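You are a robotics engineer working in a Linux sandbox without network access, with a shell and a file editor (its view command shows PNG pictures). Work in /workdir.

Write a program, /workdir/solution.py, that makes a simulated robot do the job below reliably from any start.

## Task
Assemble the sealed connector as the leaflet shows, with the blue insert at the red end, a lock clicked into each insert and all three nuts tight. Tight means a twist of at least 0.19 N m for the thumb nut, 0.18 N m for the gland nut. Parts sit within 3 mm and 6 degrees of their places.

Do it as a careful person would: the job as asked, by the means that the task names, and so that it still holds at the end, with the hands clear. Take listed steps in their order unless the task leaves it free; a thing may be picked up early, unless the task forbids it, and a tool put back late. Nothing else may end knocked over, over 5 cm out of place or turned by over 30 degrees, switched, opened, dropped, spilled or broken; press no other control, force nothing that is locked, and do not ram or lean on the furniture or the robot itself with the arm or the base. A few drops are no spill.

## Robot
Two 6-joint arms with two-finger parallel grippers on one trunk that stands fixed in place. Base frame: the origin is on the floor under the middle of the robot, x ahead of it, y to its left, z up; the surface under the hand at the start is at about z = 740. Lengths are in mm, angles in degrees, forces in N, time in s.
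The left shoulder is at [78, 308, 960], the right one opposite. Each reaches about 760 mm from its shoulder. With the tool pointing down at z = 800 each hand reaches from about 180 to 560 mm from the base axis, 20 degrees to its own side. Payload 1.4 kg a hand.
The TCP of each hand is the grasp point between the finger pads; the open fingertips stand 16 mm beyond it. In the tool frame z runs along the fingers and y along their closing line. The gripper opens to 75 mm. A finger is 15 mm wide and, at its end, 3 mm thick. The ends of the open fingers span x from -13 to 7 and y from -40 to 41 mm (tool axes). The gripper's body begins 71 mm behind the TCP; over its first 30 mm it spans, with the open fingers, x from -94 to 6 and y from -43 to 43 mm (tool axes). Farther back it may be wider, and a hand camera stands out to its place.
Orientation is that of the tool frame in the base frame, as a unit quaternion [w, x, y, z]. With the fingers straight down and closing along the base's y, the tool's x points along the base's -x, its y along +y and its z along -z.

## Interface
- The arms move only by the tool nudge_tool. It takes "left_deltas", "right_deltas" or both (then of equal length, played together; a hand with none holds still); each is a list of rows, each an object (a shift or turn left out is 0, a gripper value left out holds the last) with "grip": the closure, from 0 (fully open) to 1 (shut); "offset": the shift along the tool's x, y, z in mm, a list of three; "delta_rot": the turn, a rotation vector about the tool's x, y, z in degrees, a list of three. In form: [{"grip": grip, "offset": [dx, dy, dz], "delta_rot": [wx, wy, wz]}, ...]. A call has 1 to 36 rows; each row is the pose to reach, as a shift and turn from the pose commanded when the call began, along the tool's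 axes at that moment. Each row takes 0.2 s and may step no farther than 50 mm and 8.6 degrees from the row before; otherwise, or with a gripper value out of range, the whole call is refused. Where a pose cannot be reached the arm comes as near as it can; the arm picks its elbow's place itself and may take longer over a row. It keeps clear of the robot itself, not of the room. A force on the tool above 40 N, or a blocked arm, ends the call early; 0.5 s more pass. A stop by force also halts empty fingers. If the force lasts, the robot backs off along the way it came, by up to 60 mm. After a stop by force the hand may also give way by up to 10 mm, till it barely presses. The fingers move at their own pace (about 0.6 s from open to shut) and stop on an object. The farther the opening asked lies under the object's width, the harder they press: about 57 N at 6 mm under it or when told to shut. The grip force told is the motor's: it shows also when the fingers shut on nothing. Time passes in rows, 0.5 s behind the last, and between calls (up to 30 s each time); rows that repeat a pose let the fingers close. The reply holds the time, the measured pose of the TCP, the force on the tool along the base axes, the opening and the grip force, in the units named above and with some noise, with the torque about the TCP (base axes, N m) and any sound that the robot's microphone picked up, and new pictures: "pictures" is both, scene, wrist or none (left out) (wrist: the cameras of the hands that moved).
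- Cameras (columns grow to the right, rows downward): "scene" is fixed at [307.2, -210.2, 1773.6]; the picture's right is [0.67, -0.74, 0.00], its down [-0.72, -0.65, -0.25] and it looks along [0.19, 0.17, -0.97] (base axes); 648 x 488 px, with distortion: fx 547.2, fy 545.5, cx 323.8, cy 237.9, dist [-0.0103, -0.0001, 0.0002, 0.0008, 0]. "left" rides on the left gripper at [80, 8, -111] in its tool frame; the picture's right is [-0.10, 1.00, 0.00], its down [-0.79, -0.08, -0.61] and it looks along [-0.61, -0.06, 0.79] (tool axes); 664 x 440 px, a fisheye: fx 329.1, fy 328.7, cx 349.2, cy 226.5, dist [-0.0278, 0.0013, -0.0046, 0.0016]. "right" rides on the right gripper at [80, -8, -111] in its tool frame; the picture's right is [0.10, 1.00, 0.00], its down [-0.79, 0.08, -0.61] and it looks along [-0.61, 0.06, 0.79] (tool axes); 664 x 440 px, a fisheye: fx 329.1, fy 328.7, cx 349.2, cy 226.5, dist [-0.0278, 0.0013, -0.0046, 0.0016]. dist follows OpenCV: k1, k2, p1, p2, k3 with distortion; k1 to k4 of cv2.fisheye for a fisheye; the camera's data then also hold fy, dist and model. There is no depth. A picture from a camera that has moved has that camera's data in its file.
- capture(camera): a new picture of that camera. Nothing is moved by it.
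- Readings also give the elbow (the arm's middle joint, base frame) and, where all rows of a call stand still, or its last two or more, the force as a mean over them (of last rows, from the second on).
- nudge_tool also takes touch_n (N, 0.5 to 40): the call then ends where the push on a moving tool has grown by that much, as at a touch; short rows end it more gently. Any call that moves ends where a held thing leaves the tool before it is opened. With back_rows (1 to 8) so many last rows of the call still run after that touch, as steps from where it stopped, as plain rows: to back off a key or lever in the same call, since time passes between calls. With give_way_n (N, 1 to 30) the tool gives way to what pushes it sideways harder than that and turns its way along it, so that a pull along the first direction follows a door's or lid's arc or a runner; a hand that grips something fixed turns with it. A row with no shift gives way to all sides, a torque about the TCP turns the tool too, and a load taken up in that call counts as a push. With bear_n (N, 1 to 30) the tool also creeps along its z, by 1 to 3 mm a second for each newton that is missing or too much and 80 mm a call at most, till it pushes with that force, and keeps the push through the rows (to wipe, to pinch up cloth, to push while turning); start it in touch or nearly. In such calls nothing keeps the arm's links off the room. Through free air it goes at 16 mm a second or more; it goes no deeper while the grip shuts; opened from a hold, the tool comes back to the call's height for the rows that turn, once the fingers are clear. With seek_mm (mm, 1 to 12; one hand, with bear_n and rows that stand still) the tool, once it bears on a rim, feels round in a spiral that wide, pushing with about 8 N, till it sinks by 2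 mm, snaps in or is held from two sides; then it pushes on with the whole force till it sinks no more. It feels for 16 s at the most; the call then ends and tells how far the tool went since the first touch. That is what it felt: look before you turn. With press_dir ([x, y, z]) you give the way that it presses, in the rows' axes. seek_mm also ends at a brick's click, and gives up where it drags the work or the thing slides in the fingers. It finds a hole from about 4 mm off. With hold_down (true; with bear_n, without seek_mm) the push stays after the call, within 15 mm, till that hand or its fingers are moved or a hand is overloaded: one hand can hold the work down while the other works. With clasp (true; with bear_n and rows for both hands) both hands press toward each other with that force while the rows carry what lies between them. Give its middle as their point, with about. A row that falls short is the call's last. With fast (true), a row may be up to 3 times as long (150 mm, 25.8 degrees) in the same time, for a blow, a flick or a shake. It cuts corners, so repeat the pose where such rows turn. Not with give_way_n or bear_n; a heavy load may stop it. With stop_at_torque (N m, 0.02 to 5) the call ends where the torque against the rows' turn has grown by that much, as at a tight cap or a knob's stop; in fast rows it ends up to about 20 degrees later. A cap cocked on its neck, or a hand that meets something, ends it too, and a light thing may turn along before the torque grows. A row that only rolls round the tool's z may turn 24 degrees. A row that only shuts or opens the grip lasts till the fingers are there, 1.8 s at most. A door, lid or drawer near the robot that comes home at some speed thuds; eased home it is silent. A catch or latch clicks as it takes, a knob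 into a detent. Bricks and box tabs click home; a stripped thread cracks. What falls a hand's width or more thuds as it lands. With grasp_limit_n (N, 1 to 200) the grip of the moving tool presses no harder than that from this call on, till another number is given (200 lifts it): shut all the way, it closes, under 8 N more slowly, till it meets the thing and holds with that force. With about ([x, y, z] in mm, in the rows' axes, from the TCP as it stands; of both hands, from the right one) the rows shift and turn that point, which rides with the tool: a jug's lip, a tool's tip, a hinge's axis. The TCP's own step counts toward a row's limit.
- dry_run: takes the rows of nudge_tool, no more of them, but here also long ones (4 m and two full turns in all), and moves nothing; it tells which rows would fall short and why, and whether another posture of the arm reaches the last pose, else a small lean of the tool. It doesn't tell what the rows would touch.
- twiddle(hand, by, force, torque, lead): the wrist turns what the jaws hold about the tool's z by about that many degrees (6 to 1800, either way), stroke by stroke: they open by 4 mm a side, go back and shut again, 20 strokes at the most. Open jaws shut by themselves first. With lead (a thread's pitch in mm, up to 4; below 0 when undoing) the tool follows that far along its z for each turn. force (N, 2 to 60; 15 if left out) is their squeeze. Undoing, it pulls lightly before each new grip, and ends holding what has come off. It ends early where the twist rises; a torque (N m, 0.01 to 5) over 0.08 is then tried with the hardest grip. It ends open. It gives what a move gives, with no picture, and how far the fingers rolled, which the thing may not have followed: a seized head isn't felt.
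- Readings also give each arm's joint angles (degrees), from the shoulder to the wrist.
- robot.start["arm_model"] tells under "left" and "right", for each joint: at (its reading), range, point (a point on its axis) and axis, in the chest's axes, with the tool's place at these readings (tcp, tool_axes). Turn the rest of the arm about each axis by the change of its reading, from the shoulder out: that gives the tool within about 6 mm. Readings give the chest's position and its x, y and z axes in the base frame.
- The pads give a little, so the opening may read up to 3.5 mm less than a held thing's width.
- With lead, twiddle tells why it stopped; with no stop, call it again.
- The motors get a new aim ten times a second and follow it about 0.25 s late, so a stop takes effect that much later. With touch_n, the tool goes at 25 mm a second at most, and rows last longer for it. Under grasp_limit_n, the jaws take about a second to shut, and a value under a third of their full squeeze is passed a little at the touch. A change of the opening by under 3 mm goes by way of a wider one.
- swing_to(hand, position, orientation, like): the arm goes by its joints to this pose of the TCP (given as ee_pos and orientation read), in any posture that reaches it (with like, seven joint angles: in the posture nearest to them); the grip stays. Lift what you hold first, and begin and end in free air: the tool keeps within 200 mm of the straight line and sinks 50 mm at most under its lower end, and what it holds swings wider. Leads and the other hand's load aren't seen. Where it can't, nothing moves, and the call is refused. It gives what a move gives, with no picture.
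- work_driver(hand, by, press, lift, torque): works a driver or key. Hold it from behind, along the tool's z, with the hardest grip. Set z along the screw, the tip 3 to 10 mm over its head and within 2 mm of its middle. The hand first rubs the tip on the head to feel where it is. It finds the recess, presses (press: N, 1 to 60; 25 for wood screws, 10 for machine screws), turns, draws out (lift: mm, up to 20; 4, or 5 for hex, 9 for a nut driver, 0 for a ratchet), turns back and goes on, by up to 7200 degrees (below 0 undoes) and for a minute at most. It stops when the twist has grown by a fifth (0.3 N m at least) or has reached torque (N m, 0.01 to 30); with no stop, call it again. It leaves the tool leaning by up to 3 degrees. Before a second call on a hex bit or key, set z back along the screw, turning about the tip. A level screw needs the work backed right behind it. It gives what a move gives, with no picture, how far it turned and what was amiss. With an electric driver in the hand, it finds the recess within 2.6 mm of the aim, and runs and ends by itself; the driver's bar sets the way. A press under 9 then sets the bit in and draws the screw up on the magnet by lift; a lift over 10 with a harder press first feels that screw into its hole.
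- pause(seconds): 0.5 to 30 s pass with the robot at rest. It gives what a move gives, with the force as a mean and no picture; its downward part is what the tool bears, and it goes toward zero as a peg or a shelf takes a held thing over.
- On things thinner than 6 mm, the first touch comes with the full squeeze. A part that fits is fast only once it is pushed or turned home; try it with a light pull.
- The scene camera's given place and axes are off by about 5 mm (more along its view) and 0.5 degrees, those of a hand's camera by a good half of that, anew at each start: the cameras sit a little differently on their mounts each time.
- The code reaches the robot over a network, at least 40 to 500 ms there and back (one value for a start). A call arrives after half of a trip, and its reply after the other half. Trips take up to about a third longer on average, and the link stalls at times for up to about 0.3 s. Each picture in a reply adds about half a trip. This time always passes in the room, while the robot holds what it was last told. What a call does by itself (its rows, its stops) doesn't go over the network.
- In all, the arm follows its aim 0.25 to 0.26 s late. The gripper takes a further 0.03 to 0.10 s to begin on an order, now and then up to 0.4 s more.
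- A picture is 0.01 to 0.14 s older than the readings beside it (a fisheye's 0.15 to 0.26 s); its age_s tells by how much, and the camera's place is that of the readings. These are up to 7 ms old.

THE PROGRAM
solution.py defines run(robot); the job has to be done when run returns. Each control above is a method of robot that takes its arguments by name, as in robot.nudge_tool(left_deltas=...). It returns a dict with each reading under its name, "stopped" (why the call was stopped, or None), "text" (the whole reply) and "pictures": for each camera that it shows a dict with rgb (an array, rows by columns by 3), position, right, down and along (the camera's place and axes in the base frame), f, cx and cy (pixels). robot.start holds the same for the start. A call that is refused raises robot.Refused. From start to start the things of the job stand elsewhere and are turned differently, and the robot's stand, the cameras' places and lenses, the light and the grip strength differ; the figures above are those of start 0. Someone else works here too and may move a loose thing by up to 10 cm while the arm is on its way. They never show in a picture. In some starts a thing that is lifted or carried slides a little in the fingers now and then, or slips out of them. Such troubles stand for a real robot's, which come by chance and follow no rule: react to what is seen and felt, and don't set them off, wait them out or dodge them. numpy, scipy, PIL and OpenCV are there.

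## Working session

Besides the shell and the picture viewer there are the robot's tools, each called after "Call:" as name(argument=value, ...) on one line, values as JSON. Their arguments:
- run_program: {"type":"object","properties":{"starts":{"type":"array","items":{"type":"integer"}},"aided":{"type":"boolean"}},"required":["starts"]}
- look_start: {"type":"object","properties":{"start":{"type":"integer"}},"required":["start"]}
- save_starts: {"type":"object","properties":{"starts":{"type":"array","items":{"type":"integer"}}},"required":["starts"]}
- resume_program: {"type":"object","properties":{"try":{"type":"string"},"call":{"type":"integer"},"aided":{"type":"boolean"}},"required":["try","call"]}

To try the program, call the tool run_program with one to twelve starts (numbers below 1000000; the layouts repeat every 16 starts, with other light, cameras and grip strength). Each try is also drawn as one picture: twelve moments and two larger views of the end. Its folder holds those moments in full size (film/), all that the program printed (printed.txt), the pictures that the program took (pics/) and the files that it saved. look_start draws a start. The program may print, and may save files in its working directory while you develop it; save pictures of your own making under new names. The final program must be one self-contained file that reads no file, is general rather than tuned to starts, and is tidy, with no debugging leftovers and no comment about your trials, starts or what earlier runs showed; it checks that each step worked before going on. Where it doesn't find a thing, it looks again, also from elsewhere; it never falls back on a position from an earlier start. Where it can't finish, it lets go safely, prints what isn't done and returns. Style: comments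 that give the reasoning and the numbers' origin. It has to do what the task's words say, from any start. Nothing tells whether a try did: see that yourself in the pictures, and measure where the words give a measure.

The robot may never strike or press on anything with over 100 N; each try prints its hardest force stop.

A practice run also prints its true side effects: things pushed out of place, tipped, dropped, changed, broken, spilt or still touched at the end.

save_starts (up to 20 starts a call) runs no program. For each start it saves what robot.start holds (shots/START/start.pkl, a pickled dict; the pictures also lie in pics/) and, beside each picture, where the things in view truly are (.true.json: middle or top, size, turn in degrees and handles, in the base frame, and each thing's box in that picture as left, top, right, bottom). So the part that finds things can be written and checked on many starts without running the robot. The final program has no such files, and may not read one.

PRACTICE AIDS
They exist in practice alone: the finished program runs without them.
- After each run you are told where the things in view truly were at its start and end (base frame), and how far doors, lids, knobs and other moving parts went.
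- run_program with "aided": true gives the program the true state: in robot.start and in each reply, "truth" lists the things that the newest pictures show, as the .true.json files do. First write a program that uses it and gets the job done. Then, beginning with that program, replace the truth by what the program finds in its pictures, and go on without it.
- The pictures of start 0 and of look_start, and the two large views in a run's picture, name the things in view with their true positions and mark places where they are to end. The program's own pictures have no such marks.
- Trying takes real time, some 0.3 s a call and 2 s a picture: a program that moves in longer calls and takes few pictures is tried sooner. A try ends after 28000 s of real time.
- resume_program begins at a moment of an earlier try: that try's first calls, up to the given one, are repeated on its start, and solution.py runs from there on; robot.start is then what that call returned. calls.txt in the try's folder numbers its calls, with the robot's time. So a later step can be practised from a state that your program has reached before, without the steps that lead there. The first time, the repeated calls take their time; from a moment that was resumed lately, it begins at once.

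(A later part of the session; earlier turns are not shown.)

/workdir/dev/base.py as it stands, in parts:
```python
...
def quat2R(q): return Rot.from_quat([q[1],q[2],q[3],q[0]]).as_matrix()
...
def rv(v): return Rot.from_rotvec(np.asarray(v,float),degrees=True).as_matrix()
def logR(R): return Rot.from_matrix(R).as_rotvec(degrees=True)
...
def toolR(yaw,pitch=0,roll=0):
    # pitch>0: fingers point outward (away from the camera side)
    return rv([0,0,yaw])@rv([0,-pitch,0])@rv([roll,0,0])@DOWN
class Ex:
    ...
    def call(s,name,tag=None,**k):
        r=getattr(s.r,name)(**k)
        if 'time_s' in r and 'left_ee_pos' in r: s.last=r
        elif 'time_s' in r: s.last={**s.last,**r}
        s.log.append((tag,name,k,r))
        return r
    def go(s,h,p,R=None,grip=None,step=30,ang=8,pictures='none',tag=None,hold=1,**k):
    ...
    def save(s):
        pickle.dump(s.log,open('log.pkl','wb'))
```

Call:
run_program(starts=[0], aided=true)

```text
start 0: the program ran to its end; ended at 38 s after 20 calls; force stops 0; side effects: none; picture: runs/002_start0/film.png
truly, at the start (base frame, mm): connector shell middle [583.0, -84.0, 780.0], turned 71.0 degrees; blue contact insert middle [692.0, 17.0, 758.0], turned 180.0 degrees; white contact insert middle [359.0, 72.0, 758.0], turned -51.0 degrees; green contact insert middle [676.0, 118.0, 758.0], turned 74.0 degrees; yellow contact insert middle [388.0, 28.0, 758.0], turned -97.0 degrees; gasket middle [420.0, -117.0, 749.0], turned 16.0 degrees; connector hood middle [522.0, -284.0, 768.0], turned 87.0 degrees; insert lock middle [455.0, 111.0, 757.0], turned 5.0 degrees; insert lock middle [557.0, 209.0, 750.0], turned -104.0 degrees; insert lock middle [547.0, 118.0, 757.0], turned 5.0 degrees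; insert lock middle [637.0, 138.0, 744.0], turned -176.0 degrees; thumb nut middle [387.0, -249.0, 747.0], turned 130.0 degrees; thumb nut middle [408.0, -335.0, 747.0], turned -165.0 degrees; gland nut middle [324.0, -277.0, 749.0], turned 158.0 degrees; gasket rest middle [393.0, -100.0, 746.0], turned -102.0 degrees; clothes peg middle [400.0, 330.0, 745.0], turned -10.0 degrees
truly, at the end (base frame, mm): connector shell middle [583.0, -84.0, 780.0], turned 71.0 degrees; blue contact insert middle [692.0, 17.0, 758.0], turned 180.0 degrees; white contact insert middle [349.0, 94.0, 758.0], turned -117.0 degrees; green contact insert middle [676.0, 118.0, 758.0], turned 74.0 degrees; yellow contact insert middle [388.0, 28.0, 758.0], turned -97.0 degrees; gasket middle [420.0, -117.0, 749.0], turned 16.0 degrees; connector hood middle [522.0, -284.0, 768.0], turned 87.0 degrees; insert lock middle [455.0, 111.0, 757.0], turned 5.0 degrees; insert lock middle [557.0, 209.0, 750.0], turned -104.0 degrees; insert lock middle [547.0, 118.0, 757.0], turned 5.0 degrees; insert lock middle [637.0, 138.0, 744.0], turned -176.0 degrees; thumb nut middle [387.0, -249.0, 747.0], turned 130.0 degrees; thumb nut middle [408.0, -335.0, 747.0], turned -165.0 degrees; gland nut middle [324.0, -274.0, 749.0], turned 163.0 degrees; clothes peg middle [400.0, 330.0, 745.0], turned -10.0 degrees; peg tub middle [400.0, 205.0, 760.0], turned -90.0 degrees
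w': -97.0, 'tilt': 0, 'foot_top_z': [740.0, 776.0]}, {'name': 'gasket', 'centre': [420.0, -117.0, 749.0], 'size': [150.0, 52.0, 5.0], 'yaw': 16.0, 'tilt': 6, 'foot_top_z': [740.0, 759.0]}, {'name': 'connector hood', 'centre': [522.0, -284.0, 768.0], 'size': [150.0, 52.0, 57.0], 'yaw': 87.0, 'tilt': 0, 'foot_top_z': [740.0, 797.0]}, {'name': 'insert lock', 'centre': [455.0, 111.0, 757.0], 'size': [8.0, 24.0, 20.0], 'yaw': 5.0, 'tilt': 0, 'foot_top_z': [747.0, 767.0]}, {'name': 'insert lock', 'centre': [557.0, 209.0, 750.0], 'size': [8.0, 24.0, 20.0], 'yaw': -104.0, 'tilt': 0, 'foot_top_z': [740.0, 760.0]}, {'name': 'insert lock', 'centre': [547.0, 118.0, 757.0], 'size': [8.0, 24.0, 20.0], 'yaw': 5.0, 'tilt': 0, 'foot_top_z': [747.0, 767.0]}, {'name': 'insert lock', 'centre': [637.0, 138.0, 744.0], 'size': [8.0, 24.0, 20.0], 'yaw': -176.0, 'tilt': 90, 'foot_top_z': [740.0, 748.0]}, {'name': 'thumb nut', 'centre': [387.0, -249.0, 747.0], 'size': [26.0, 26.0, 14.0], 'yaw': 130.0, 'tilt': 0, 'foot_top_z': [740.0, 754.0]}, {'name': 'thumb nut', 'centre': [408.0, -335.0, 747.0], 'size': [26.0, 26.0, 14.0], 'yaw': -165.0, 'tilt': 0, 'foot_top_z': [740.0, 754.0]}, {'name': 'gland nut', 'centre': [324.0, -274.0, 749.0], 'size': [34.0, 34.0, 19.0], 'yaw': 163.0, 'tilt': 0, 'foot_top_z': [740.0, 759.0]}, {'name': 'lock rack', 'centre': [524.0, 117.0, 748.0], 'size': [40.0, 184.0, 16.0], 'yaw': -85.0, 'tilt': 0, 'foot_top_z': [740.0, 756.0]}, {'name': 'gasket rest', 'centre': [393.0, -100.0, 746.0], 'size': [136.0, 44.0, 12.0], 'yaw': -102.0, 'tilt': 0, 'foot_top_z': [740.0, 752.0]}]}
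time_s: 34.7
left_ee_pos: [637.2, 138.6, 800.5]
left_orientation: [0.257, 0.125, 0.958, -0.034]
left_wrist_force: [-1.8, 0.4, 0.4]
left_mean force: [-1.96, 0.6, -0.04]
left_ft_torque: [0.01, 0.01, 0.03]
left_grip_width: 75.0
left_gripper_force: 0.1
left_joint angles: [15.7, 69.0, 0.0, 40.3, 40.7, 90.5, 0.7]
left_elbow: [316.0, 227.9, 1055.0]
right_ee_pos: [277.4, -205.7, 920.2]
right_orientation: [0.047, -0.007, 0.999, 0.004]
right_wrist_force: [-0.3, 0.2, 0.4]
right_mean force: [0.01, -0.04, -0.21]
right_ft_torque: [0.01, -0.01, -0.02]
right_grip_width: 75.0
right_gripper_force: 0.1
right_joint angles: [20.9, -2.0, 0.0, 119.5, 57.2, 91.5, 20.0]
right_elbow: [70.0, -296.1, 1224.0]
chest position: [0.0, 0.0, 959.8]
chest axes: [[1.0, 0.0, 0.0], [0.0, 1.0, 0.0], [0.0, 0.0, 1.0]]
x left cmd [400. 300. 950.] err [-0.6  0.  -0.3] rot [ 0.  -0.2  0.1] F [1.5, 1.0, -0.1] w 75.0 stop None t 37.7
```

```bash
cd /workdir; ls -R runs/002_start0 | head -80; cut -c1-600 runs/002_start0/printed.txt | head -70; cat runs/002_start0/calls.txt | cut -c1-200
```

```text
runs/002_start0:
calls.txt
film
film.png
log.pkl
pics
printed.txt
solution.py

runs/002_start0/film:
00_0s.png
01_3s.png
02_3s.png
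03_7s.png
04_13s.png
05_13s.png
06_20s.png
07_20s.png
08_28s.png
09_33s.png
10_33s.png
11_38s.png

runs/002_start0/pics:
000_left.json
000_left.png
000_right.json
000_right.png
000_scene.json
000_scene.png
001_right.json
001_right.png
001_scene.json
001_scene.png
002_right.json
002_right.png
003_right.json
003_right.png
004_right.json
004_right.png
004_scene.json
004_scene.png
005_right.json
005_right.png
006_right.json
006_right.png
009_right.json
009_right.png
010_right.json
010_right.png
011_right.json
011_right.png
013_right.json
013_right.png
017_left.json
017_left.png
018_left.json
018_left.png
019_left.json
019_left.png
019_scene.json
019_scene.png
021_left.json
021_left.png
['Refused', 'start']
leaf right cmd [520. -60. 930.] err [-1.2 -0.9 -0.2] rot [ 0.   0.4 -0. ] F [-0.9, -0.9, -0.2] w 75.0 stop None t 2.6
time_s: 2.6
left_ee_pos: [284.2, 426.7, 974.4]
left_orientation: [0.0, -0.002, 1.0, 0.004]
left_wrist_force: [-0.1, 0.2, 0.2]
left_ft_torque: [0.04, -0.04, -0.01]
left_grip_width: 75.0
left_gripper_force: 0.0
left_joint angles: [-25.1, 5.1, 0.0, 100.5, 74.1, 90.4, -24.9]
left_elbow: [98.9, 318.0, 1223.2]
right_ee_pos: [518.8, -60.9, 929.8]
right_orientation: [0.495, -0.075, 0.865, 0.044]
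right_wrist_force: [-0.9, -0.9, -0.2]
right_ft_torque: [0.02, 0.01, -0.02]
right_grip_width: 75.0
right_gripper_force: 0.0
right_joint angles: [32.7, 21.4, 0.0, 109.4, -8.3, 109.4, 12.0]
right_elbow: [157.9, -236.9, 1206.0]
right joints allow a turn about the tool's z of: [100.0, -130.0]
chest position: [0.0, 0.0, 959.8]
chest axes: [[1.0, 0.0, 0.0], [0.0, 1.0, 0.0], [0.0, 0.0, 1.0]]
dict_keys(['stopped', 'text', 'time_s', 'left_ee_pos', 'left_orientation', 'left_wrist_force', 'left_ft_torque', 'left_grip_width', 'left_gripper_force', 'left_joint angles', 'left_elbow', 'right_ee_pos', 'right_orientation', 'right_wrist_force', 'right_ft_torque', 'right_grip_width', 'right_gripper_force', 'right_joint angles', 'right_elbow', "right joints allow a turn about the tool's z of", 'chest position', 'chest axes', 'truth', 'pictures'])
leaf2 right cmd [640. -60. 900.] err [-24.6  -1.4   0.4] rot [ 0.2 -4.6  0.9] F [0.3, -0.1, -0.1] w 75.0 stop None t 4.3
leaf3 right cmd [560. -60. 900.] err [-19.    1.2   1.4] rot [ 0.9 -6.6  1.2] F [-2.5, -2.7, -1.3] w 75.0 stop None t 5.8
shell right cmd [583. -84. 850.] err [-16.1  -1.2   2. ] rot [ 0.6 -5.7  1. ] F [0.4, 0.4, -0.1] w 75.0 stop None t 7.3
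shell2 right cmd [560. -84. 845.] err [-16.1  -0.6  -3.2] rot [ 0.6 -5.4  0.8] F [-2.7, -1.7, 0.3] w 75.0 stop None t 10.0
hood right cmd [ 522. -284.  860.] err [-15.2  -1.   -9.2] rot [ 0.6 -5.4  0.8] F [-2.9, 0.2, 0.0] w 75.0 stop None t 12.6
x right cmd [ 387. -249.  860.] err [-14.9  -3.  -22.3] rot [ 0.8 -5.3  0.8] F [0.3, 0.0, 0.0] w 75.0 stop None t 14.5
nut right cmd [ 387. -249.  780.] err [ -6.4  -1.6 -20.1] rot [ 0.8 -5.4  0.8] F [0.3, 0.2, 1.3] w 75.0 stop None t 15.9
gland right cmd [ 330. -277.  790.] err [ -8.3  -2.7 -26.8] rot [ 0.6 -5.3  0.6] F [0.7, 0.3, -0.6] w 75.0 stop None t 17.4
gasket right cmd [ 420. -117.  810.] err [-12.4  -2.1 -15.4] rot [ 0.8 -5.5  0.8] F [-2.5, -1.1, 0.0] w 75.0 stop None t 19.6
inserts right cmd [380.  45. 810.] err [-14.8  -2.8 -17.1] rot [ 0.8 -5.6  0.5] F [0.9, 0.3, -0.8] w 75.0 stop None t 21.7
x right cmd [ 300. -200.  950.] err [-22.7  -5.8 -29.9] rot [ 0.5 -5.4  0.8] F [0.3, 0.7, -0.1] w 75.0 stop None t 24.6
x left cmd [460. 111. 900.] err [ 0.5 -0.4 -0.4] rot [-0.3 -0.1 -0.1] F [-1.5, 0.5, -0.4] w 75.0 stop None t 28.0
lock left cmd [460. 111. 795.] err [-0.4 -0.8  0.8] rot [-0.3  0.   0. ] F [1.0, -0.8, 0.2] w 75.0 stop None t 29.6
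lock2 left cmd [557. 209. 790.] err [-0.4  0.6  1.5] rot [ 0.1  0.1 -0.1] F [-1.3, 0.7, 0.3] w 75.0 stop None t 31.5
lock3 left cmd [637. 138. 800.] err [0.2 0.6 0.5] rot [-0.1 -0.   0.1] F [-1.4, 0.1, 0.5] w 75.0 stop None t 33.2
{'stopped': None, 'text': 'left hand would fall short: row 1 (row 1: the arm is stretched; short by 161.0 mm and 0.0 degrees; no clear posture reaches the last pose from here)', 'left hand would fall short': 'row 1 (row 1: the arm is stretched; short by 161.0 mm and 0.0 degrees; no clear posture reaches the last pose from here)', 'truth': [{'name': 'connector shell', 'centre': [583.0, -84.0, 780.0], 'size': [176.0, 56.0, 81.0], 'yaw': 71.0, 'tilt': 0, 'foot_top_z': [740.0, 821.0]}, {'name': 'blue contact insert', 'centre': [692.0, 17.0, 758.0], 'size': [19.0, 30.0, 36.0], 'yaw': 180.0, 'tilt':
{'stopped': None, 'text': 'taken', 'taken': '', 'truth': [{'name': 'connector shell', 'centre': [583.0, -84.0, 780.0], 'size': [176.0, 56.0, 81.0], 'yaw': 71.0, 'tilt': 0, 'foot_top_z': [740.0, 821.0]}, {'name': 'blue contact insert', 'centre': [692.0, 17.0, 758.0], 'size': [19.0, 30.0, 36.0], 'yaw': 180.0, 'tilt': 0, 'foot_top_z': [740.0, 776.0]}, {'name': 'white contact insert', 'centre': [349.0, 94.0, 758.0], 'size': [19.0, 30.0, 36.0], 'yaw': -117.0, 'tilt': 0, 'foot_top_z': [740.0, 776.0]}, {'name': 'green contact insert', 'centre': [676.0, 118.0, 758.0], 'size': [19.0, 30.0, 36.0], 'yaw'
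time_s: 34.7
left_ee_pos: [637.2, 138.6, 800.5]
left_orientation: [0.257, 0.125, 0.958, -0.034]
left_wrist_force: [-1.8, 0.4, 0.4]
left_mean force: [-1.96, 0.6, -0.04]
left_ft_torque: [0.01, 0.01, 0.03]
left_grip_width: 75.0
left_gripper_force: 0.1
left_joint angles: [15.7, 69.0, 0.0, 40.3, 40.7, 90.5, 0.7]
left_elbow: [316.0, 227.9, 1055.0]
right_ee_pos: [277.4, -205.7, 920.2]
right_orientation: [0.047, -0.007, 0.999, 0.004]
right_wrist_force: [-0.3, 0.2, 0.4]
right_mean force: [0.01, -0.04, -0.21]
right_ft_torque: [0.01, -0.01, -0.02]
right_grip_width: 75.0
right_gripper_force: 0.1
right_joint angles: [20.9, -2.0, 0.0, 119.5, 57.2, 91.5, 20.0]
right_elbow: [70.0, -296.1, 1224.0]
chest position: [0.0, 0.0, 959.8]
chest axes: [[1.0, 0.0, 0.0], [0.0, 1.0, 0.0], [0.0, 0.0, 1.0]]
x left cmd [400. 300. 950.] err [-0.6  0.  -0.3] rot [ 0.  -0.2  0.1] F [1.5, 1.0, -0.1] w 75.0 stop None t 37.7
1 2.6 s nudge_tool
2 4.3 s nudge_tool
3 5.8 s nudge_tool
4 7.3 s nudge_tool
5 10.0 s nudge_tool
6 12.6 s nudge_tool
7 14.5 s nudge_tool
8 15.9 s nudge_tool
9 17.4 s nudge_tool
10 19.6 s nudge_tool
11 21.7 s nudge_tool
12 24.6 s nudge_tool
13 28.0 s nudge_tool
14 29.6 s nudge_tool
15 31.5 s nudge_tool
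16 33.2 s nudge_tool
17 33.4 s dry_run
18 33.5 s capture
19 34.7 s pause
20 37.7 s nudge_tool
```

```bash
cd /workdir; cat > dev/view.py <<'E'
import sys,cv2,numpy as np
# usage: view.py out scale cols file[:x0,y0,x1,y1][@r] ...
out,scale,cols=sys.argv[1],float(sys.argv[2]),int(sys.argv[3])
ims=[]
for a in sys.argv[4:]:
    rot=a.endswith('@r'); a=a[:-2] if rot else a
    f,_,c=a.partition(':'); im=cv2.imread(f)
    if c:
        x0,y0,x1,y1=map(int,c.split(',')); im=im[y0:y1,x0:x1]
    if rot: im=im[::-1,::-1]
    ims.append(cv2.resize(im,None,fx=scale,fy=scale,interpolation=cv2.INTER_CUBIC))
h=max(i.shape[0] for i in ims); w=max(i.shape[1] for i in ims)
rows=(len(ims)+cols-1)//cols
M=np.zeros((h*rows,w*cols,3),np.uint8)
for k,i in enumerate(ims): M[k//cols*h:k//cols*h+i.shape[0],k%cols*w:k%cols*w+i.shape[1]]=i
cv2.imwrite(out,M)
E
P=runs/002_start0/pics; python3 dev/view.py /tmp/a.png 1 2 $P/001_right.png@r $P/002_right.png@r $P/003_right.png@r $P/004_right.png@r $P/005_right.png@r $P/006_right.png@r;  python3 dev/view.py /tmp/b.png 1 2 $P/009_right.png@r $P/010_right.png@r $P/011_right.png@r $P/013_right.png@r $P/017_left.png@r $P/019_left.png@r
```

```text
(no output)
```

View /tmp/a.png

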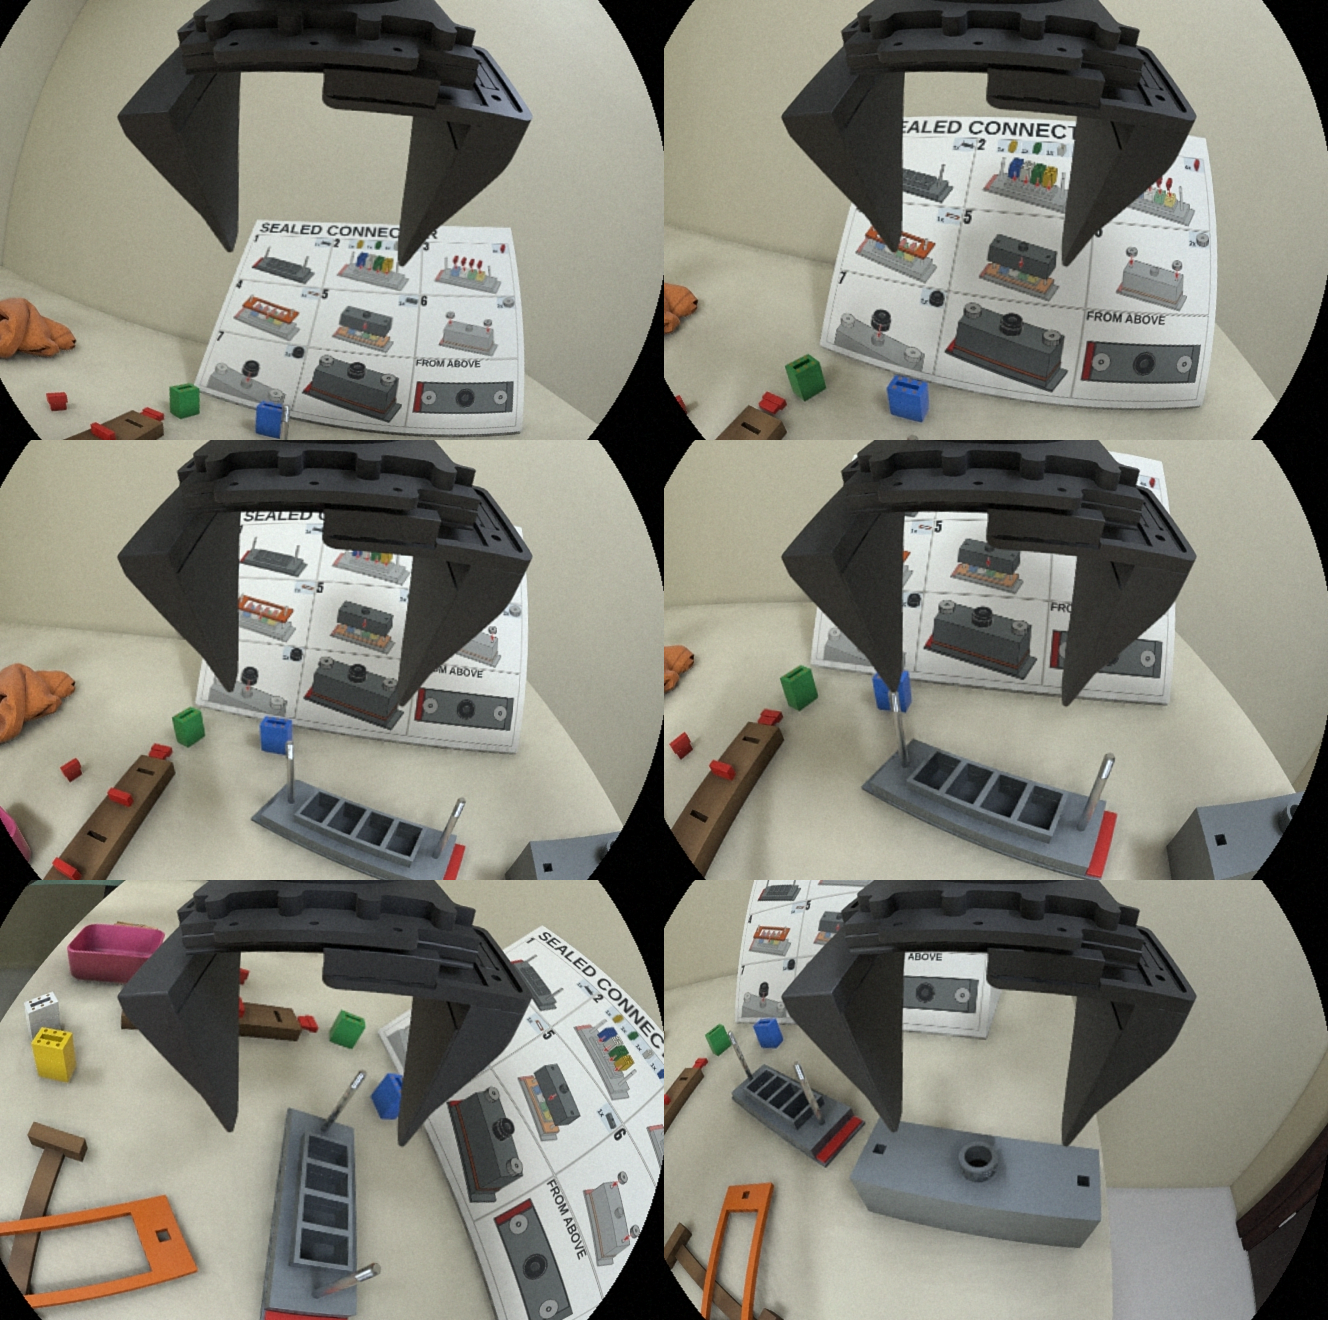

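View /tmp/b.png

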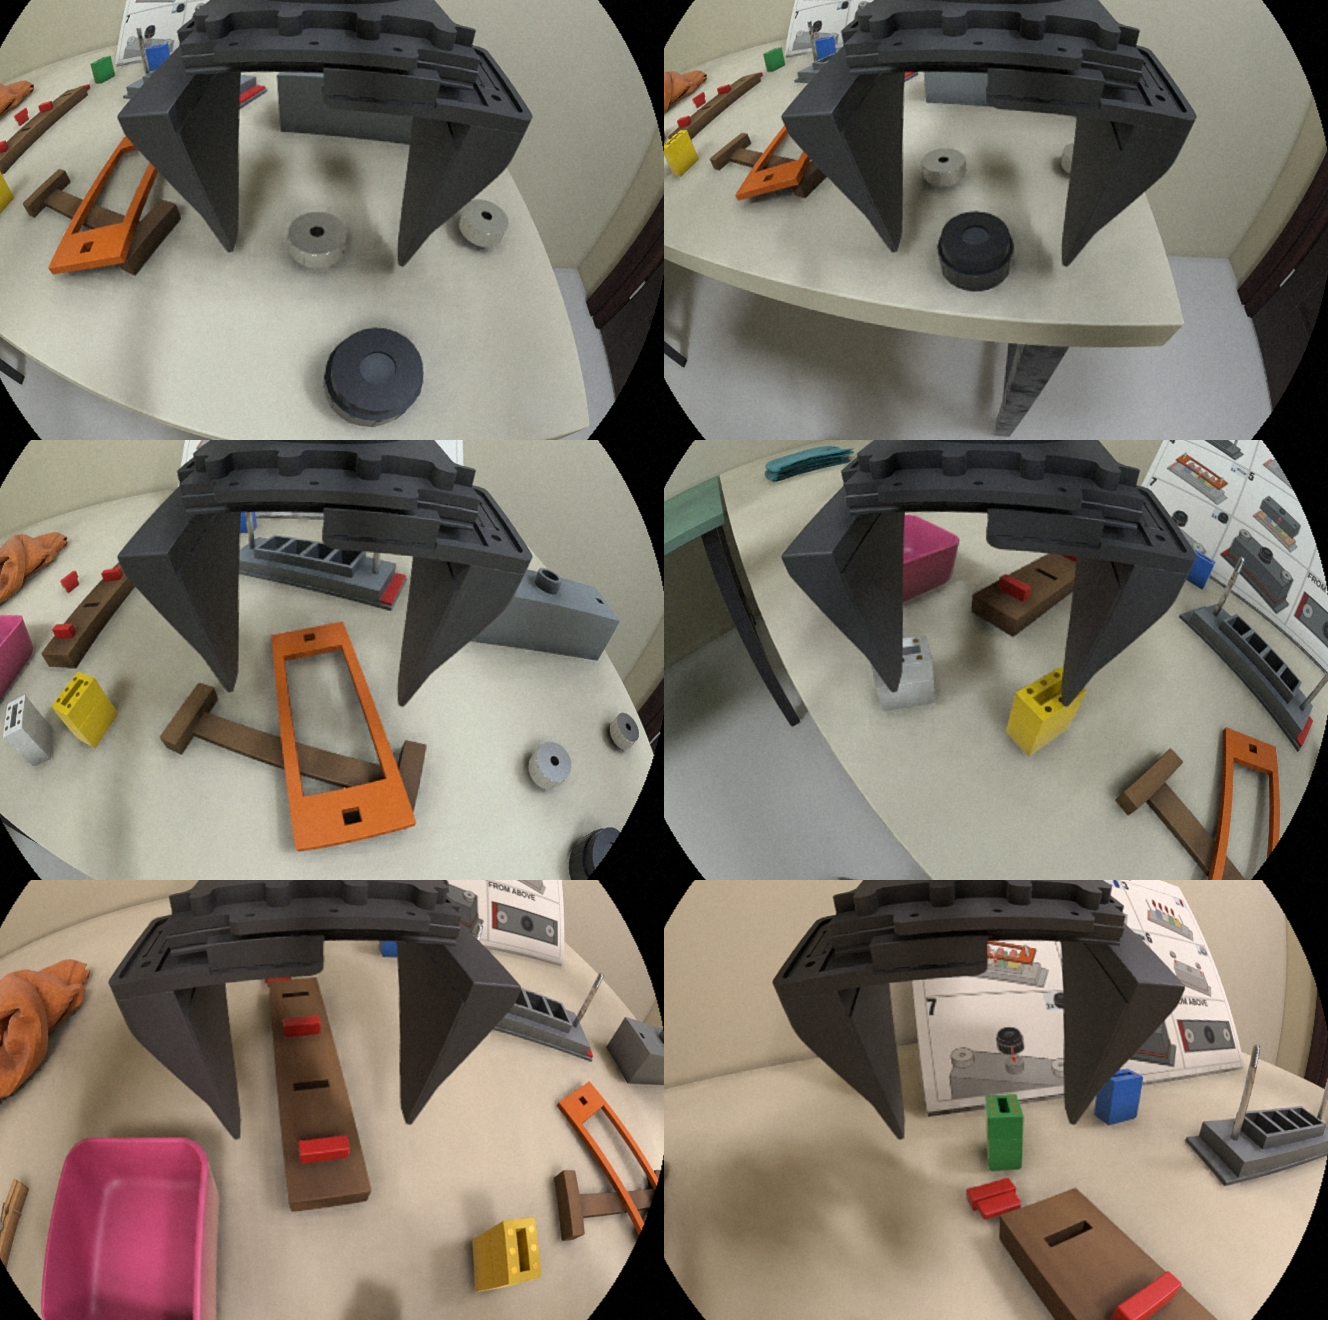

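```bash
cd /workdir; P=runs/002_start0/pics; python3 dev/view.py /tmp/a.png 3 1 $P/002_right.png:100,20,520,330@r;  python3 dev/view.py /tmp/b.png 4 2 $P/019_left.png:220,80,380,240@r $P/004_right.png:200,0,360,160@r  $P/017_left.png:110,20,270,180@r $P/010_right.png:280,140,440,300@r; python3 dev/view.py /tmp/c.png 4 2 shots/14/pics/000_scene.png:310,0,460,70 shots/8/pics/000_scene.png:110,20,260,90 shots/13/pics/000_scene.png:120,70,270,140 shots/11/pics/000_scene.png:330,30,480,100
```

```text
(no output)
```

View /tmp/a.png

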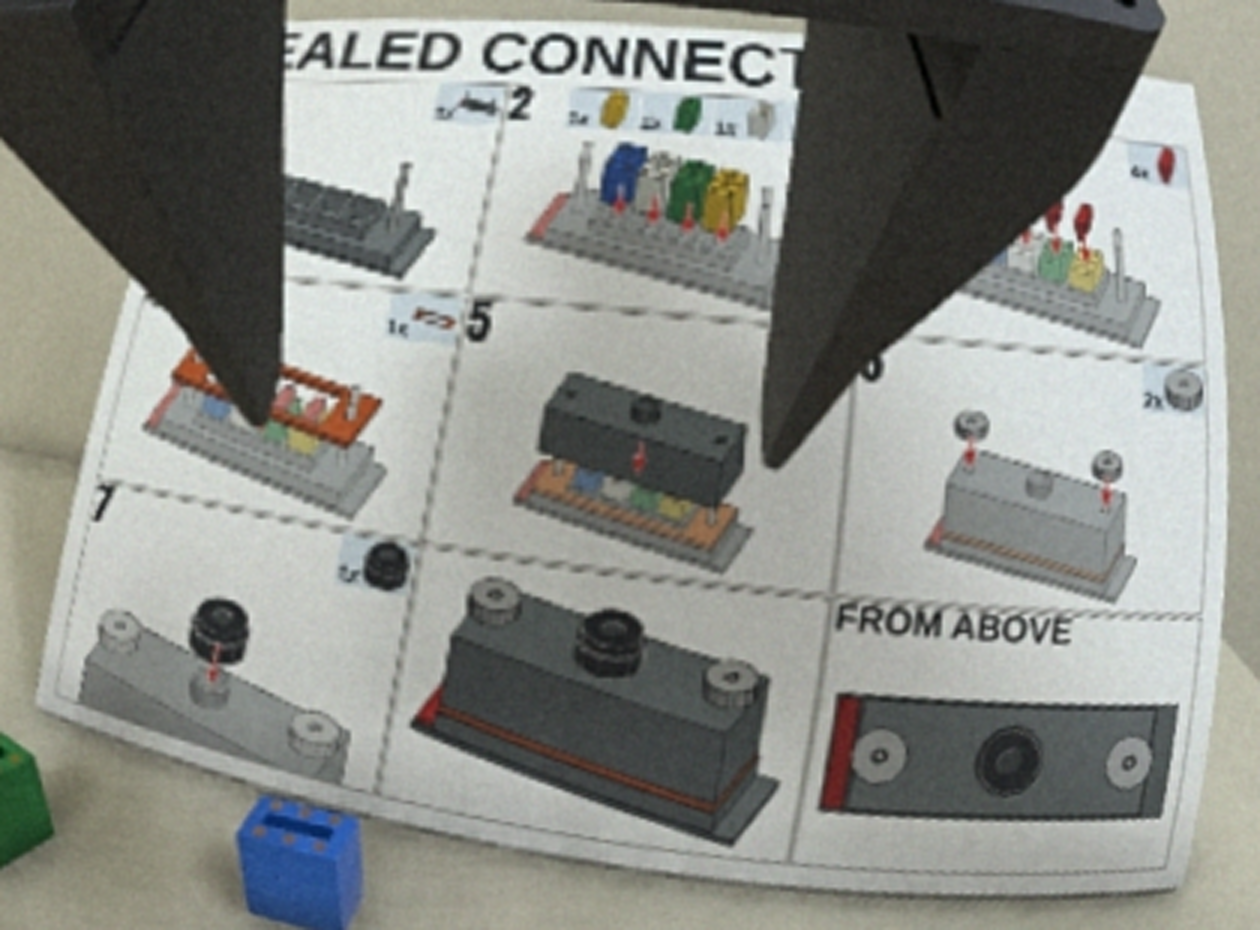

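View /tmp/b.png

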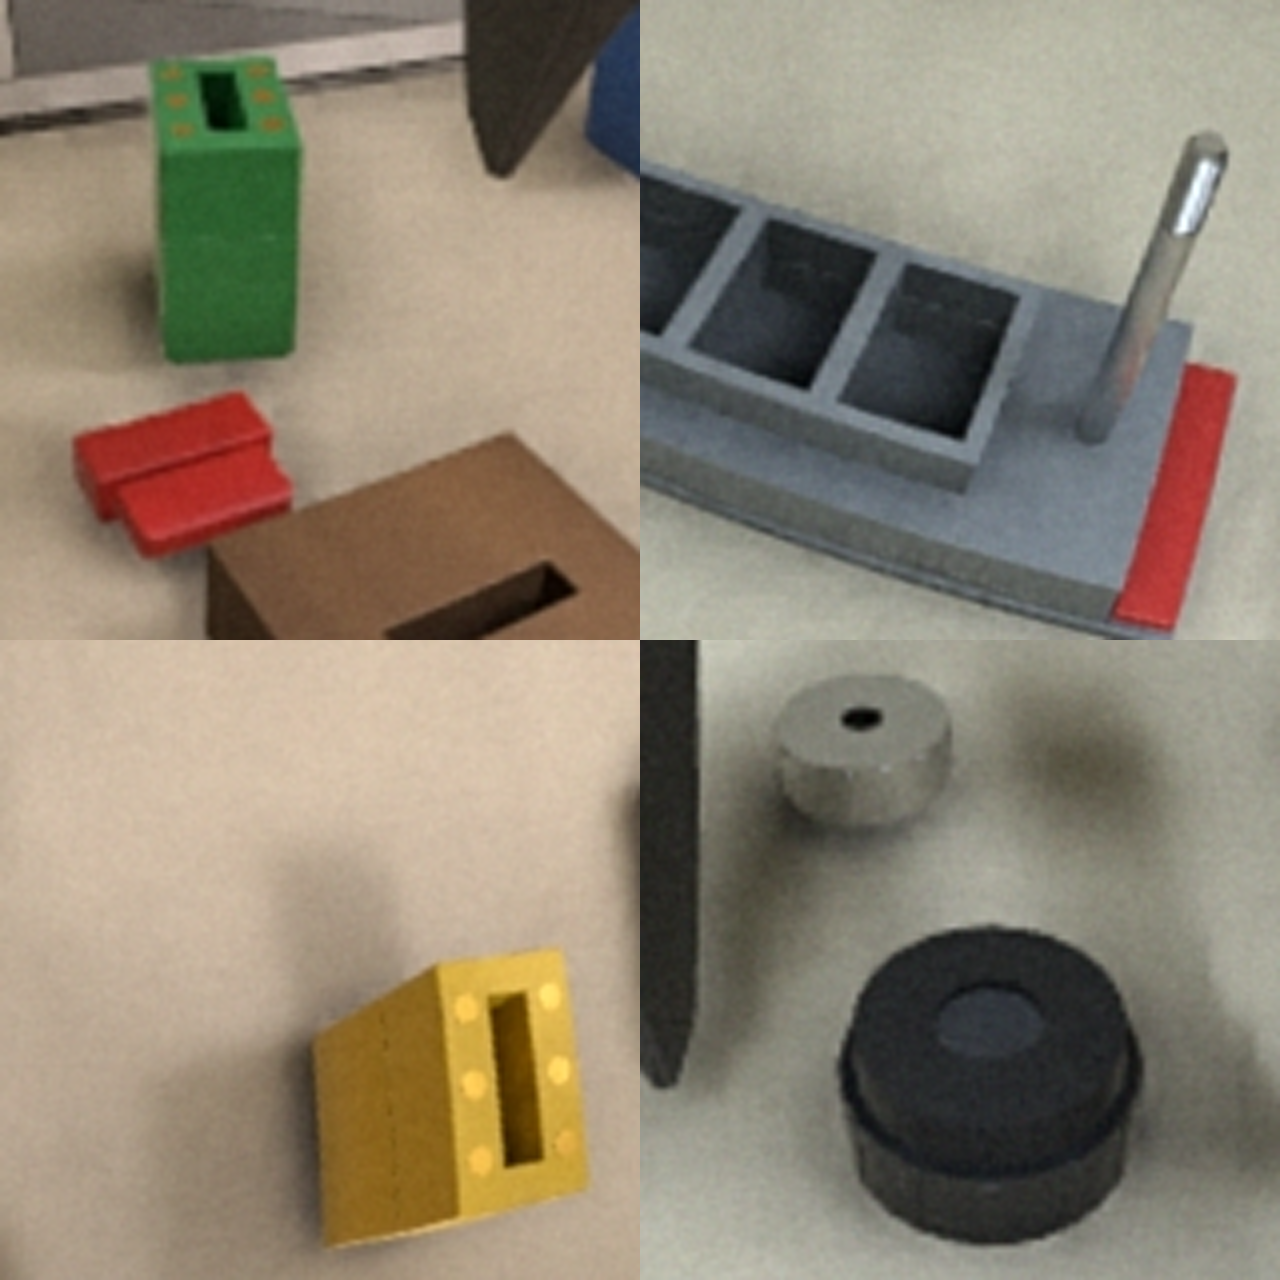

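View /tmp/c.png

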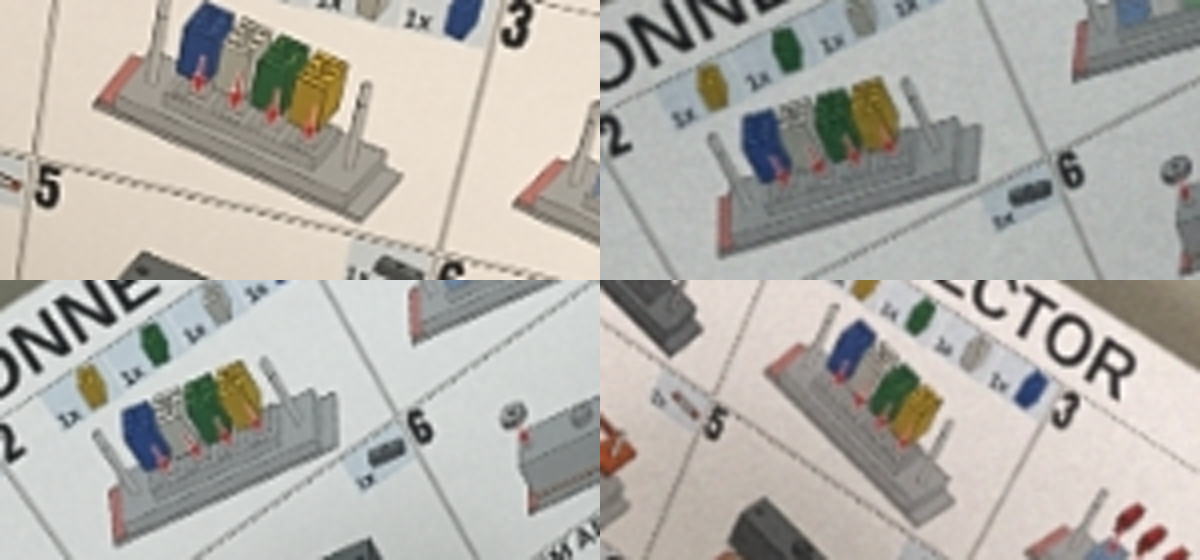

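```bash
cd /workdir; cat > dev/kin0.py <<'E'
import pickle,numpy as np,sys
sys.path.insert(0,'dev')
from base import *
st=pickle.load(open('shots/0/start.pkl','rb'))
log=pickle.load(open('runs/002_start0/log.pkl','rb'))
def fk(m,q):
    R=np.eye(3);t=np.zeros(3)
    for a,p,q0,qi in zip(m['axis'],m['point'],m['at'],q):
        Rj=rv(np.array(a)*(qi-q0));p=np.array(p)
        t=t+R@(p-Rj@p);R=R@Rj
    return R@np.array(m['tcp'])+t+[0,0,960],R@np.array(m['tool_axes']).T
for tag,name,k,r in log:
    if 'left_ee_pos' not in r: continue
    h='left' if 'left_deltas' in k else 'right'
    p,R=fk(st['arm_model'][h],r[h+'_joint angles'])
    Rm=quat2R(r[h+'_orientation'])
    s=''
    if h in r['pictures']:
        c=r['pictures'][h]; s=(Rm.T@(c['position']-r[h+'_ee_pos'])).round(1),(Rm.T@c['along']).round(4),(Rm.T@c['right']).round(4)
    print(tag,h,r[h+'_joint angles'],(p-r[h+'_ee_pos']).round(1),logR(R@Rm.T).round(2),s)
for s in range(4):
    st=pickle.load(open(f'shots/{s}/start.pkl','rb'))
    for h in ('left','right'):
        m=st['arm_model'][h];P=np.array(m['point']);A=np.array(m['axis']);T=np.array(m['tool_axes']);tcp=np.array(m['tcp'])
        W=P[5]+A[5]*((P[6]-P[5])@A[5])
        c=st['pictures'][h];Rm=quat2R(st[h+'_orientation'])
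        print(h,P[0],np.linalg.norm((P[1]-P[0])[:2]).round(1),np.linalg.norm(P[3]-P[1]).round(1),np.linalg.norm(P[4]-P[3]).round(1),np.linalg.norm(W-P[4]).round(1),(T@(W-tcp)).round(1),(Rm.T@(c['position']-st[h+'_ee_pos'])).round(1),(Rm.T@c['along']).round(3),c['cx'],c['cy'],c['dist'])
E
python3 dev/kin0.py
```

```text
leaf right [32.7, 21.4, 0.0, 109.4, -8.3, 109.4, 12.0] [-0.2 -0.1 -0.7] [-0.06  0.01  0.04] (array([  81.2,   -8.8, -111.4]), array([-0.6092,  0.061 ,  0.7906]), array([ 0.098 ,  0.9952, -0.0011]))
leaf2 right [25.1, 69.8, 0.0, 17.2, 60.0, 101.0, 15.9] [ 0.2 -0.3 -0.5] [ 0.01  0.02 -0.07] (array([  80.9,   -8.9, -111.1]), array([-0.6083,  0.0603,  0.7914]), array([ 0.0971,  0.9953, -0.0012]))
leaf3 right [27.9, 49.6, 0.0, 52.9, 52.4, 99.3, 19.8] [-0.1 -0.3 -0.2] [ 0.05 -0.01 -0.09] (array([  80.9,   -8.7, -110.9]), array([-0.6089,  0.0603,  0.7909]), array([ 0.097 ,  0.9953, -0.0012]))
shell right [23.5, 64.3, 0.0, 35.4, 61.0, 97.3, 21.3] [-0.1 -0.2 -0.7] [-0.03  0.16  0.02] (array([  80.7,   -8.9, -111. ]), array([-0.6072,  0.0612,  0.7922]), array([ 9.950e-02,  9.951e-01, -8.000e-04]))
shell2 right [30.3, 54.4, 0.0, 58.7, 48.2, 100.2, -41.4] [0.3 0.3 0.1] [ 0.05 -0.05 -0.01] (array([  81.1,   -7.8, -111. ]), array([-0.6102,  0.0607,  0.7899]), array([ 0.0979,  0.9952, -0.001 ]))
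hood right [1.7, 49.0, 0.0, 63.7, 61.9, 89.6, 0.8] [ 0.2  0.  -0.2] [-0.06 -0.    0.11] (array([  80.4,   -9. , -110.7]), array([-0.6081,  0.0614,  0.7914]), array([ 9.95e-02,  9.95e-01, -7.00e-04]))
x right [7.7, 21.6, 0.0, 111.7, 41.3, 89.8, 6.8] [-0.   0.   0.1] [ 0.08 -0.06  0.11] 
nut right [7.7, 33.4, 0.0, 115.0, 26.2, 89.8, 6.9] [-0.4 -0.2 -0.1] [0.08 0.06 0.01] (array([  80.6,   -8.9, -110.9]), array([-0.609 ,  0.0622,  0.7907]), array([ 0.0991,  0.9951, -0.0021]))
gland right [3.8, 23.4, 0.0, 131.2, 20.0, 89.8, 3.2] [0.5 0.1 0.2] [-0.04 -0.1   0.03] (array([  80.5,   -8.6, -110.9]), array([-0.6091,  0.0601,  0.7909]), array([9.850e-02, 9.951e-01, 2.000e-04]))
gasket right [25.5, 39.9, 0.0, 93.4, 41.4, 91.5, 24.6] [-0.6  0.1  0.2] [0.08 0.07 0.03] (array([  80.7,   -9.1, -110.9]), array([-0.6082,  0.0619,  0.7914]), array([ 0.0989,  0.9951, -0.0019]))
inserts right [48.8, 57.0, 0.0, 62.5, 56.3, 93.6, 8.1] [-0.1 -0.2 -0.5] [-0.05  0.09  0.03] (array([  81. ,   -8.3, -111. ]), array([-0.6091,  0.0617,  0.7908]), array([ 0.0996,  0.9951, -0.001 ]))
x right [20.8, -1.9, 0.0, 119.5, 57.2, 91.5, 20.0] [ 0.2 -0.1  0. ] [-0.05 -0.01 -0.07] 
x left [23.0, 52.9, 0.0, 46.1, 80.7, 89.8, 22.9] [0.1 0.1 0.2] [ 0.03 -0.09  0.01] 
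lock left [23.1, 56.3, 0.0, 63.6, 59.9, 89.8, 23.1] [ 0.3 -0.2  0.2] [ 0.07 -0.11 -0.  ] (array([  79.8,    7.8, -111.3]), array([-0.6092, -0.0576,  0.791 ]), array([-0.0969,  0.9953, -0.0023]))
lock2 left [10.4, 57.4, 0.0, 61.8, 46.0, 92.7, 9.9] [ 0.3 -0.6  0.1] [-0.08 -0.1  -0.05] (array([  79.7,    8.1, -111.5]), array([-0.6095, -0.0589,  0.7905]), array([-9.640e-02,  9.953e-01, -1.000e-04]))
lock3 left [15.7, 68.9, 0.0, 40.3, 40.7, 90.5, 0.7] [ 0.6 -0.1  0.7] [ 0.11 -0.1   0.03] (array([  79.5,    7.8, -111.6]), array([-0.6082, -0.0576,  0.7918]), array([-0.0974,  0.9952, -0.0025]))
None right [20.9, -2.0, 0.0, 119.5, 57.2, 91.5, 20.0] [0.  0.2 0.3] [-0.01 -0.1   0.03] 
x left [0.0, 24.8, 0.0, 81.2, 73.8, 90.0, 0.0] [ 0.3 -0.  -0.3] [-0.    0.02 -0.12] 
left [ 60.  300.  -40.9] 20.0 264.0 252.3 74.0 [ -44.     0.  -166.3] [  79.9    7.8 -111.7] [-0.609 -0.057  0.791] 349.2 226.5 [-0.0278  0.0013 -0.0046  0.0016]
right [  60.  -300.   -40.9] 20.0 264.0 252.2 74.0 [ -44.     0.  -166.3] [  80.5   -8.2 -110.7] [-0.609  0.059  0.791] 349.2 226.5 [-0.0278  0.0013 -0.0046  0.0016]
left [ 60.  300.  -40.9] 19.9 264.0 252.2 74.0 [ -44.    -0.  -166.3] [  80.2    7.8 -111.8] [-0.609 -0.06   0.791] 349.2 226.5 [-0.0278  0.0013 -0.0046  0.0016]
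right [  60.  -300.   -40.9] 20.0 264.0 252.3 74.0 [-4.390e+01  1.000e-01 -1.663e+02] [  80.8   -6.5 -110.6] [-0.609  0.059  0.791] 349.2 226.5 [-0.0278  0.0013 -0.0046  0.0016]
left [ 60.  300.  -40.9] 20.0 264.0 252.3 74.0 [ -43.9    0.  -166.3] [  80.2    8.1 -111.8] [-0.61  -0.06   0.791] 349.2 226.5 [-0.0278  0.0013 -0.0046  0.0016]
right [  60.  -300.   -40.9] 20.0 264.0 252.2 74.0 [ -44.    -0.  -166.3] [  79.    -7.6 -110.8] [-0.61   0.059  0.79 ] 349.2 226.5 [-0.0278  0.0013 -0.0046  0.0016]
left [ 60.  300.  -40.9] 20.0 264.0 252.2 74.0 [ -44.    -0.  -166.3] [  79.8    7.6 -111.7] [-0.609 -0.059  0.791] 349.2 226.5 [-0.0278  0.0013 -0.0046  0.0016]
right [  60.  -300.   -40.9] 20.0 264.0 252.3 74.0 [ -44.     0.  -166.3] [  81.1   -8.6 -110.6] [-0.608  0.059  0.792] 349.2 226.5 [-0.0278  0.0013 -0.0046  0.0016]
```

```bash
cd /workdir; cat >> dev/base.py <<'E'
def ik(h,p,R):
    sg=1 if h=='right' else -1
    B=np.array([60,-300.*sg,960]); x,y,z=R.T
    W=np.asarray(p,float)-44*x-166.3*z-B
    a=np.arctan2(W[1],W[0]); er=np.array([np.cos(a),np.sin(a),0]); et=np.array([-er[1],er[0],0])
    b=np.arcsin(np.clip(z@et,-1,1)); phi=np.arctan2(z@er,z[2])%(2*np.pi)
    l=np.sin(phi)*er+np.array([0,0,np.cos(phi)]); J=W-74*l
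    r,hh=J@er-20,J[2]; d=np.hypot(r,hh); c=(d*d-264**2-252.3**2)/(2*264*252.3)
    bend=np.arccos(np.clip(c,-1,1)); q2=np.arctan2(r,hh)-np.arctan2(252.3*np.sin(bend),264+252.3*np.cos(bend))
    q3=bend+np.radians(13.76); q4=phi-q2-q3
    x0=np.cross(et,l); q6=np.arctan2(np.cross(x0,x)@z,x0@x)
    q=np.degrees([sg*a,q2,q3,q4,np.pi/2-sg*b,sg*q6])
    return q,516.3-d
LO=np.array([-148,-88,2,-88,2,-118]);HI=np.array([173,118,175,88,178,118])
def reach(h,p,R,m=6):
    q,s=ik(h,p,R); return s>m and np.all(q>LO+3) and np.all(q<HI-3)
def truth(r,name): return [t for t in r['truth'] if t['name']==name]
E
python3 - <<'E'
import pickle,sys
sys.path.insert(0,'dev')
from base import *
log=pickle.load(open('runs/002_start0/log.pkl','rb'))
for tag,name,k,r in log[:16:2]+log[13:16]:
    if 'left_ee_pos' not in r: continue
    h='left' if 'left_deltas' in k else 'right'
    q,s=ik(h,r[h+'_ee_pos'],quat2R(r[h+'_orientation']));print(h,q.round(1),r[h+'_joint angles'],round(s,1))
E
cat > dev/e2.py <<'E'
def run(robot):
    e=Ex(robot); t0=time.time()
    try:
        sh=truth(robot.start,'connector shell')[0]; c=np.array(sh['centre']); yaw=sh['yaw']
        rng=np.random.default_rng(int(c[0]))
        home={'left':[280,420,980],'right':[280,-420,980]}
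        for h in home: e.go(h,home[h],toolR(0),tag='home')
        for h in ('left','right'):
            sg=1 if h=='right' else -1
            n=0; prev=None
            for it in range(3000):
                R=toolR(sg*30+rng.uniform(-90,90))
                R=rv([rng.uniform(-20,20),rng.uniform(-25,10),0])@R
                dist=rng.uniform(190,300)
                cam=np.array([c[0],c[1],765])-R@(np.array([-0.38,0,0.92])*dist)
                p=cam-R@np.array([80,0,-111])
                if p[2]<855 or not reach(h,p,R) or p[0]>570: continue
                if np.linalg.norm(logR(e.cmd[h][1].T@R))>110: continue
                if not all(reach(h,e.cmd[h][0]*(1-u)+p*u,e.cmd[h][1]@rv(u*logR(e.cmd[h][1].T@R)),2) for u in np.linspace(0,1,8)): continue
                e.go(h,p,R,pictures='wrist',tag='cal',hold=1); n+=1
                if n>=9: break
            e.go(h,[400,-sg*200,950],toolR(0),tag='up')
            e.go(h,home[h],toolR(0),tag='home')
        print('wall',time.time()-t0)
        h='right'; y=(yaw-30+90)%180-90+30
        for pitch in range(0,40,3):
            R=toolR(y,pitch if abs(y-30)<60 else 0)
            if reach(h,[c[0],c[1],840],R): break
        print('pitch',pitch,y)
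        e.go(h,[c[0]-60,c[1]-40,900],R,tag='pre')
        e.go(h,[c[0],c[1],840],R,tag='pre',pictures='wrist')
        e.go(h,[c[0],c[1],762],R,tag='down',pictures='wrist',touch_n=8)
        e.go(h,e.cmd[h][0],R,grip=1.0,tag='grip',pictures='wrist',hold=4)
        r=e.go(h,e.cmd[h][0]+[0,0,15],R,step=4,tag='lift',pictures='both',touch_n=25,hold=4)
        print(truth(r,'connector shell'))
        r=e.call('pause',seconds=1); print(r['text'])
        r=e.go(h,[c[0],c[1],762],R,step=4,tag='down',pictures='wrist',touch_n=10)
        e.go(h,e.cmd[h][0],R,grip=0.0,tag='open',hold=3)
        e.go(h,[c[0]-20,c[1],850],R,tag='up')
        print('wall',time.time()-t0)
    finally:
        e.save()
E
cat dev/base.py dev/e2.py > solution.py
```

```text
right [ 32.7  21.3 109.3  -8.2 109.4  12.1] [32.7, 21.4, 0.0, 109.4, -8.3, 109.4, 12.0] 169.3
right [27.9 49.7 52.7 52.5 99.3 19.7] [27.9, 49.6, 0.0, 52.9, 52.4, 99.3, 19.8] 29.5
right [ 30.3  54.4  58.8  48.2 100.2 -41.4] [30.3, 54.4, 0.0, 58.7, 48.2, 100.2, -41.4] 39.4
right [  7.7  21.6 111.7  41.4  89.9   6.9] [7.7, 21.6, 0.0, 111.7, 41.3, 89.8, 6.8] 177.1
right [  3.7  23.4 131.2  20.1  89.7   3.2] [3.8, 23.4, 0.0, 131.2, 20.0, 89.8, 3.2] 248.2
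right [48.8 56.9 62.6 56.2 93.6  8.1] [48.8, 57.0, 0.0, 62.5, 56.3, 93.6, 8.1] 46.2
left [23.  53.  46.  80.8 89.7 22.9] [23.0, 52.9, 0.0, 46.1, 80.7, 89.8, 22.9] 20.3
left [10.4 57.4 61.8 46.1 92.8  9.9] [10.4, 57.4, 0.0, 61.8, 46.0, 92.7, 9.9] 44.6
left [23.1 56.3 63.7 59.9 89.7 23.1] [23.1, 56.3, 0.0, 63.6, 59.9, 89.8, 23.1] 48.1
left [10.4 57.4 61.8 46.1 92.8  9.9] [10.4, 57.4, 0.0, 61.8, 46.0, 92.7, 9.9] 44.6
left [15.7 68.8 40.7 40.5 90.3  0.7] [15.7, 68.9, 0.0, 40.3, 40.7, 90.5, 0.7] 14.2
```

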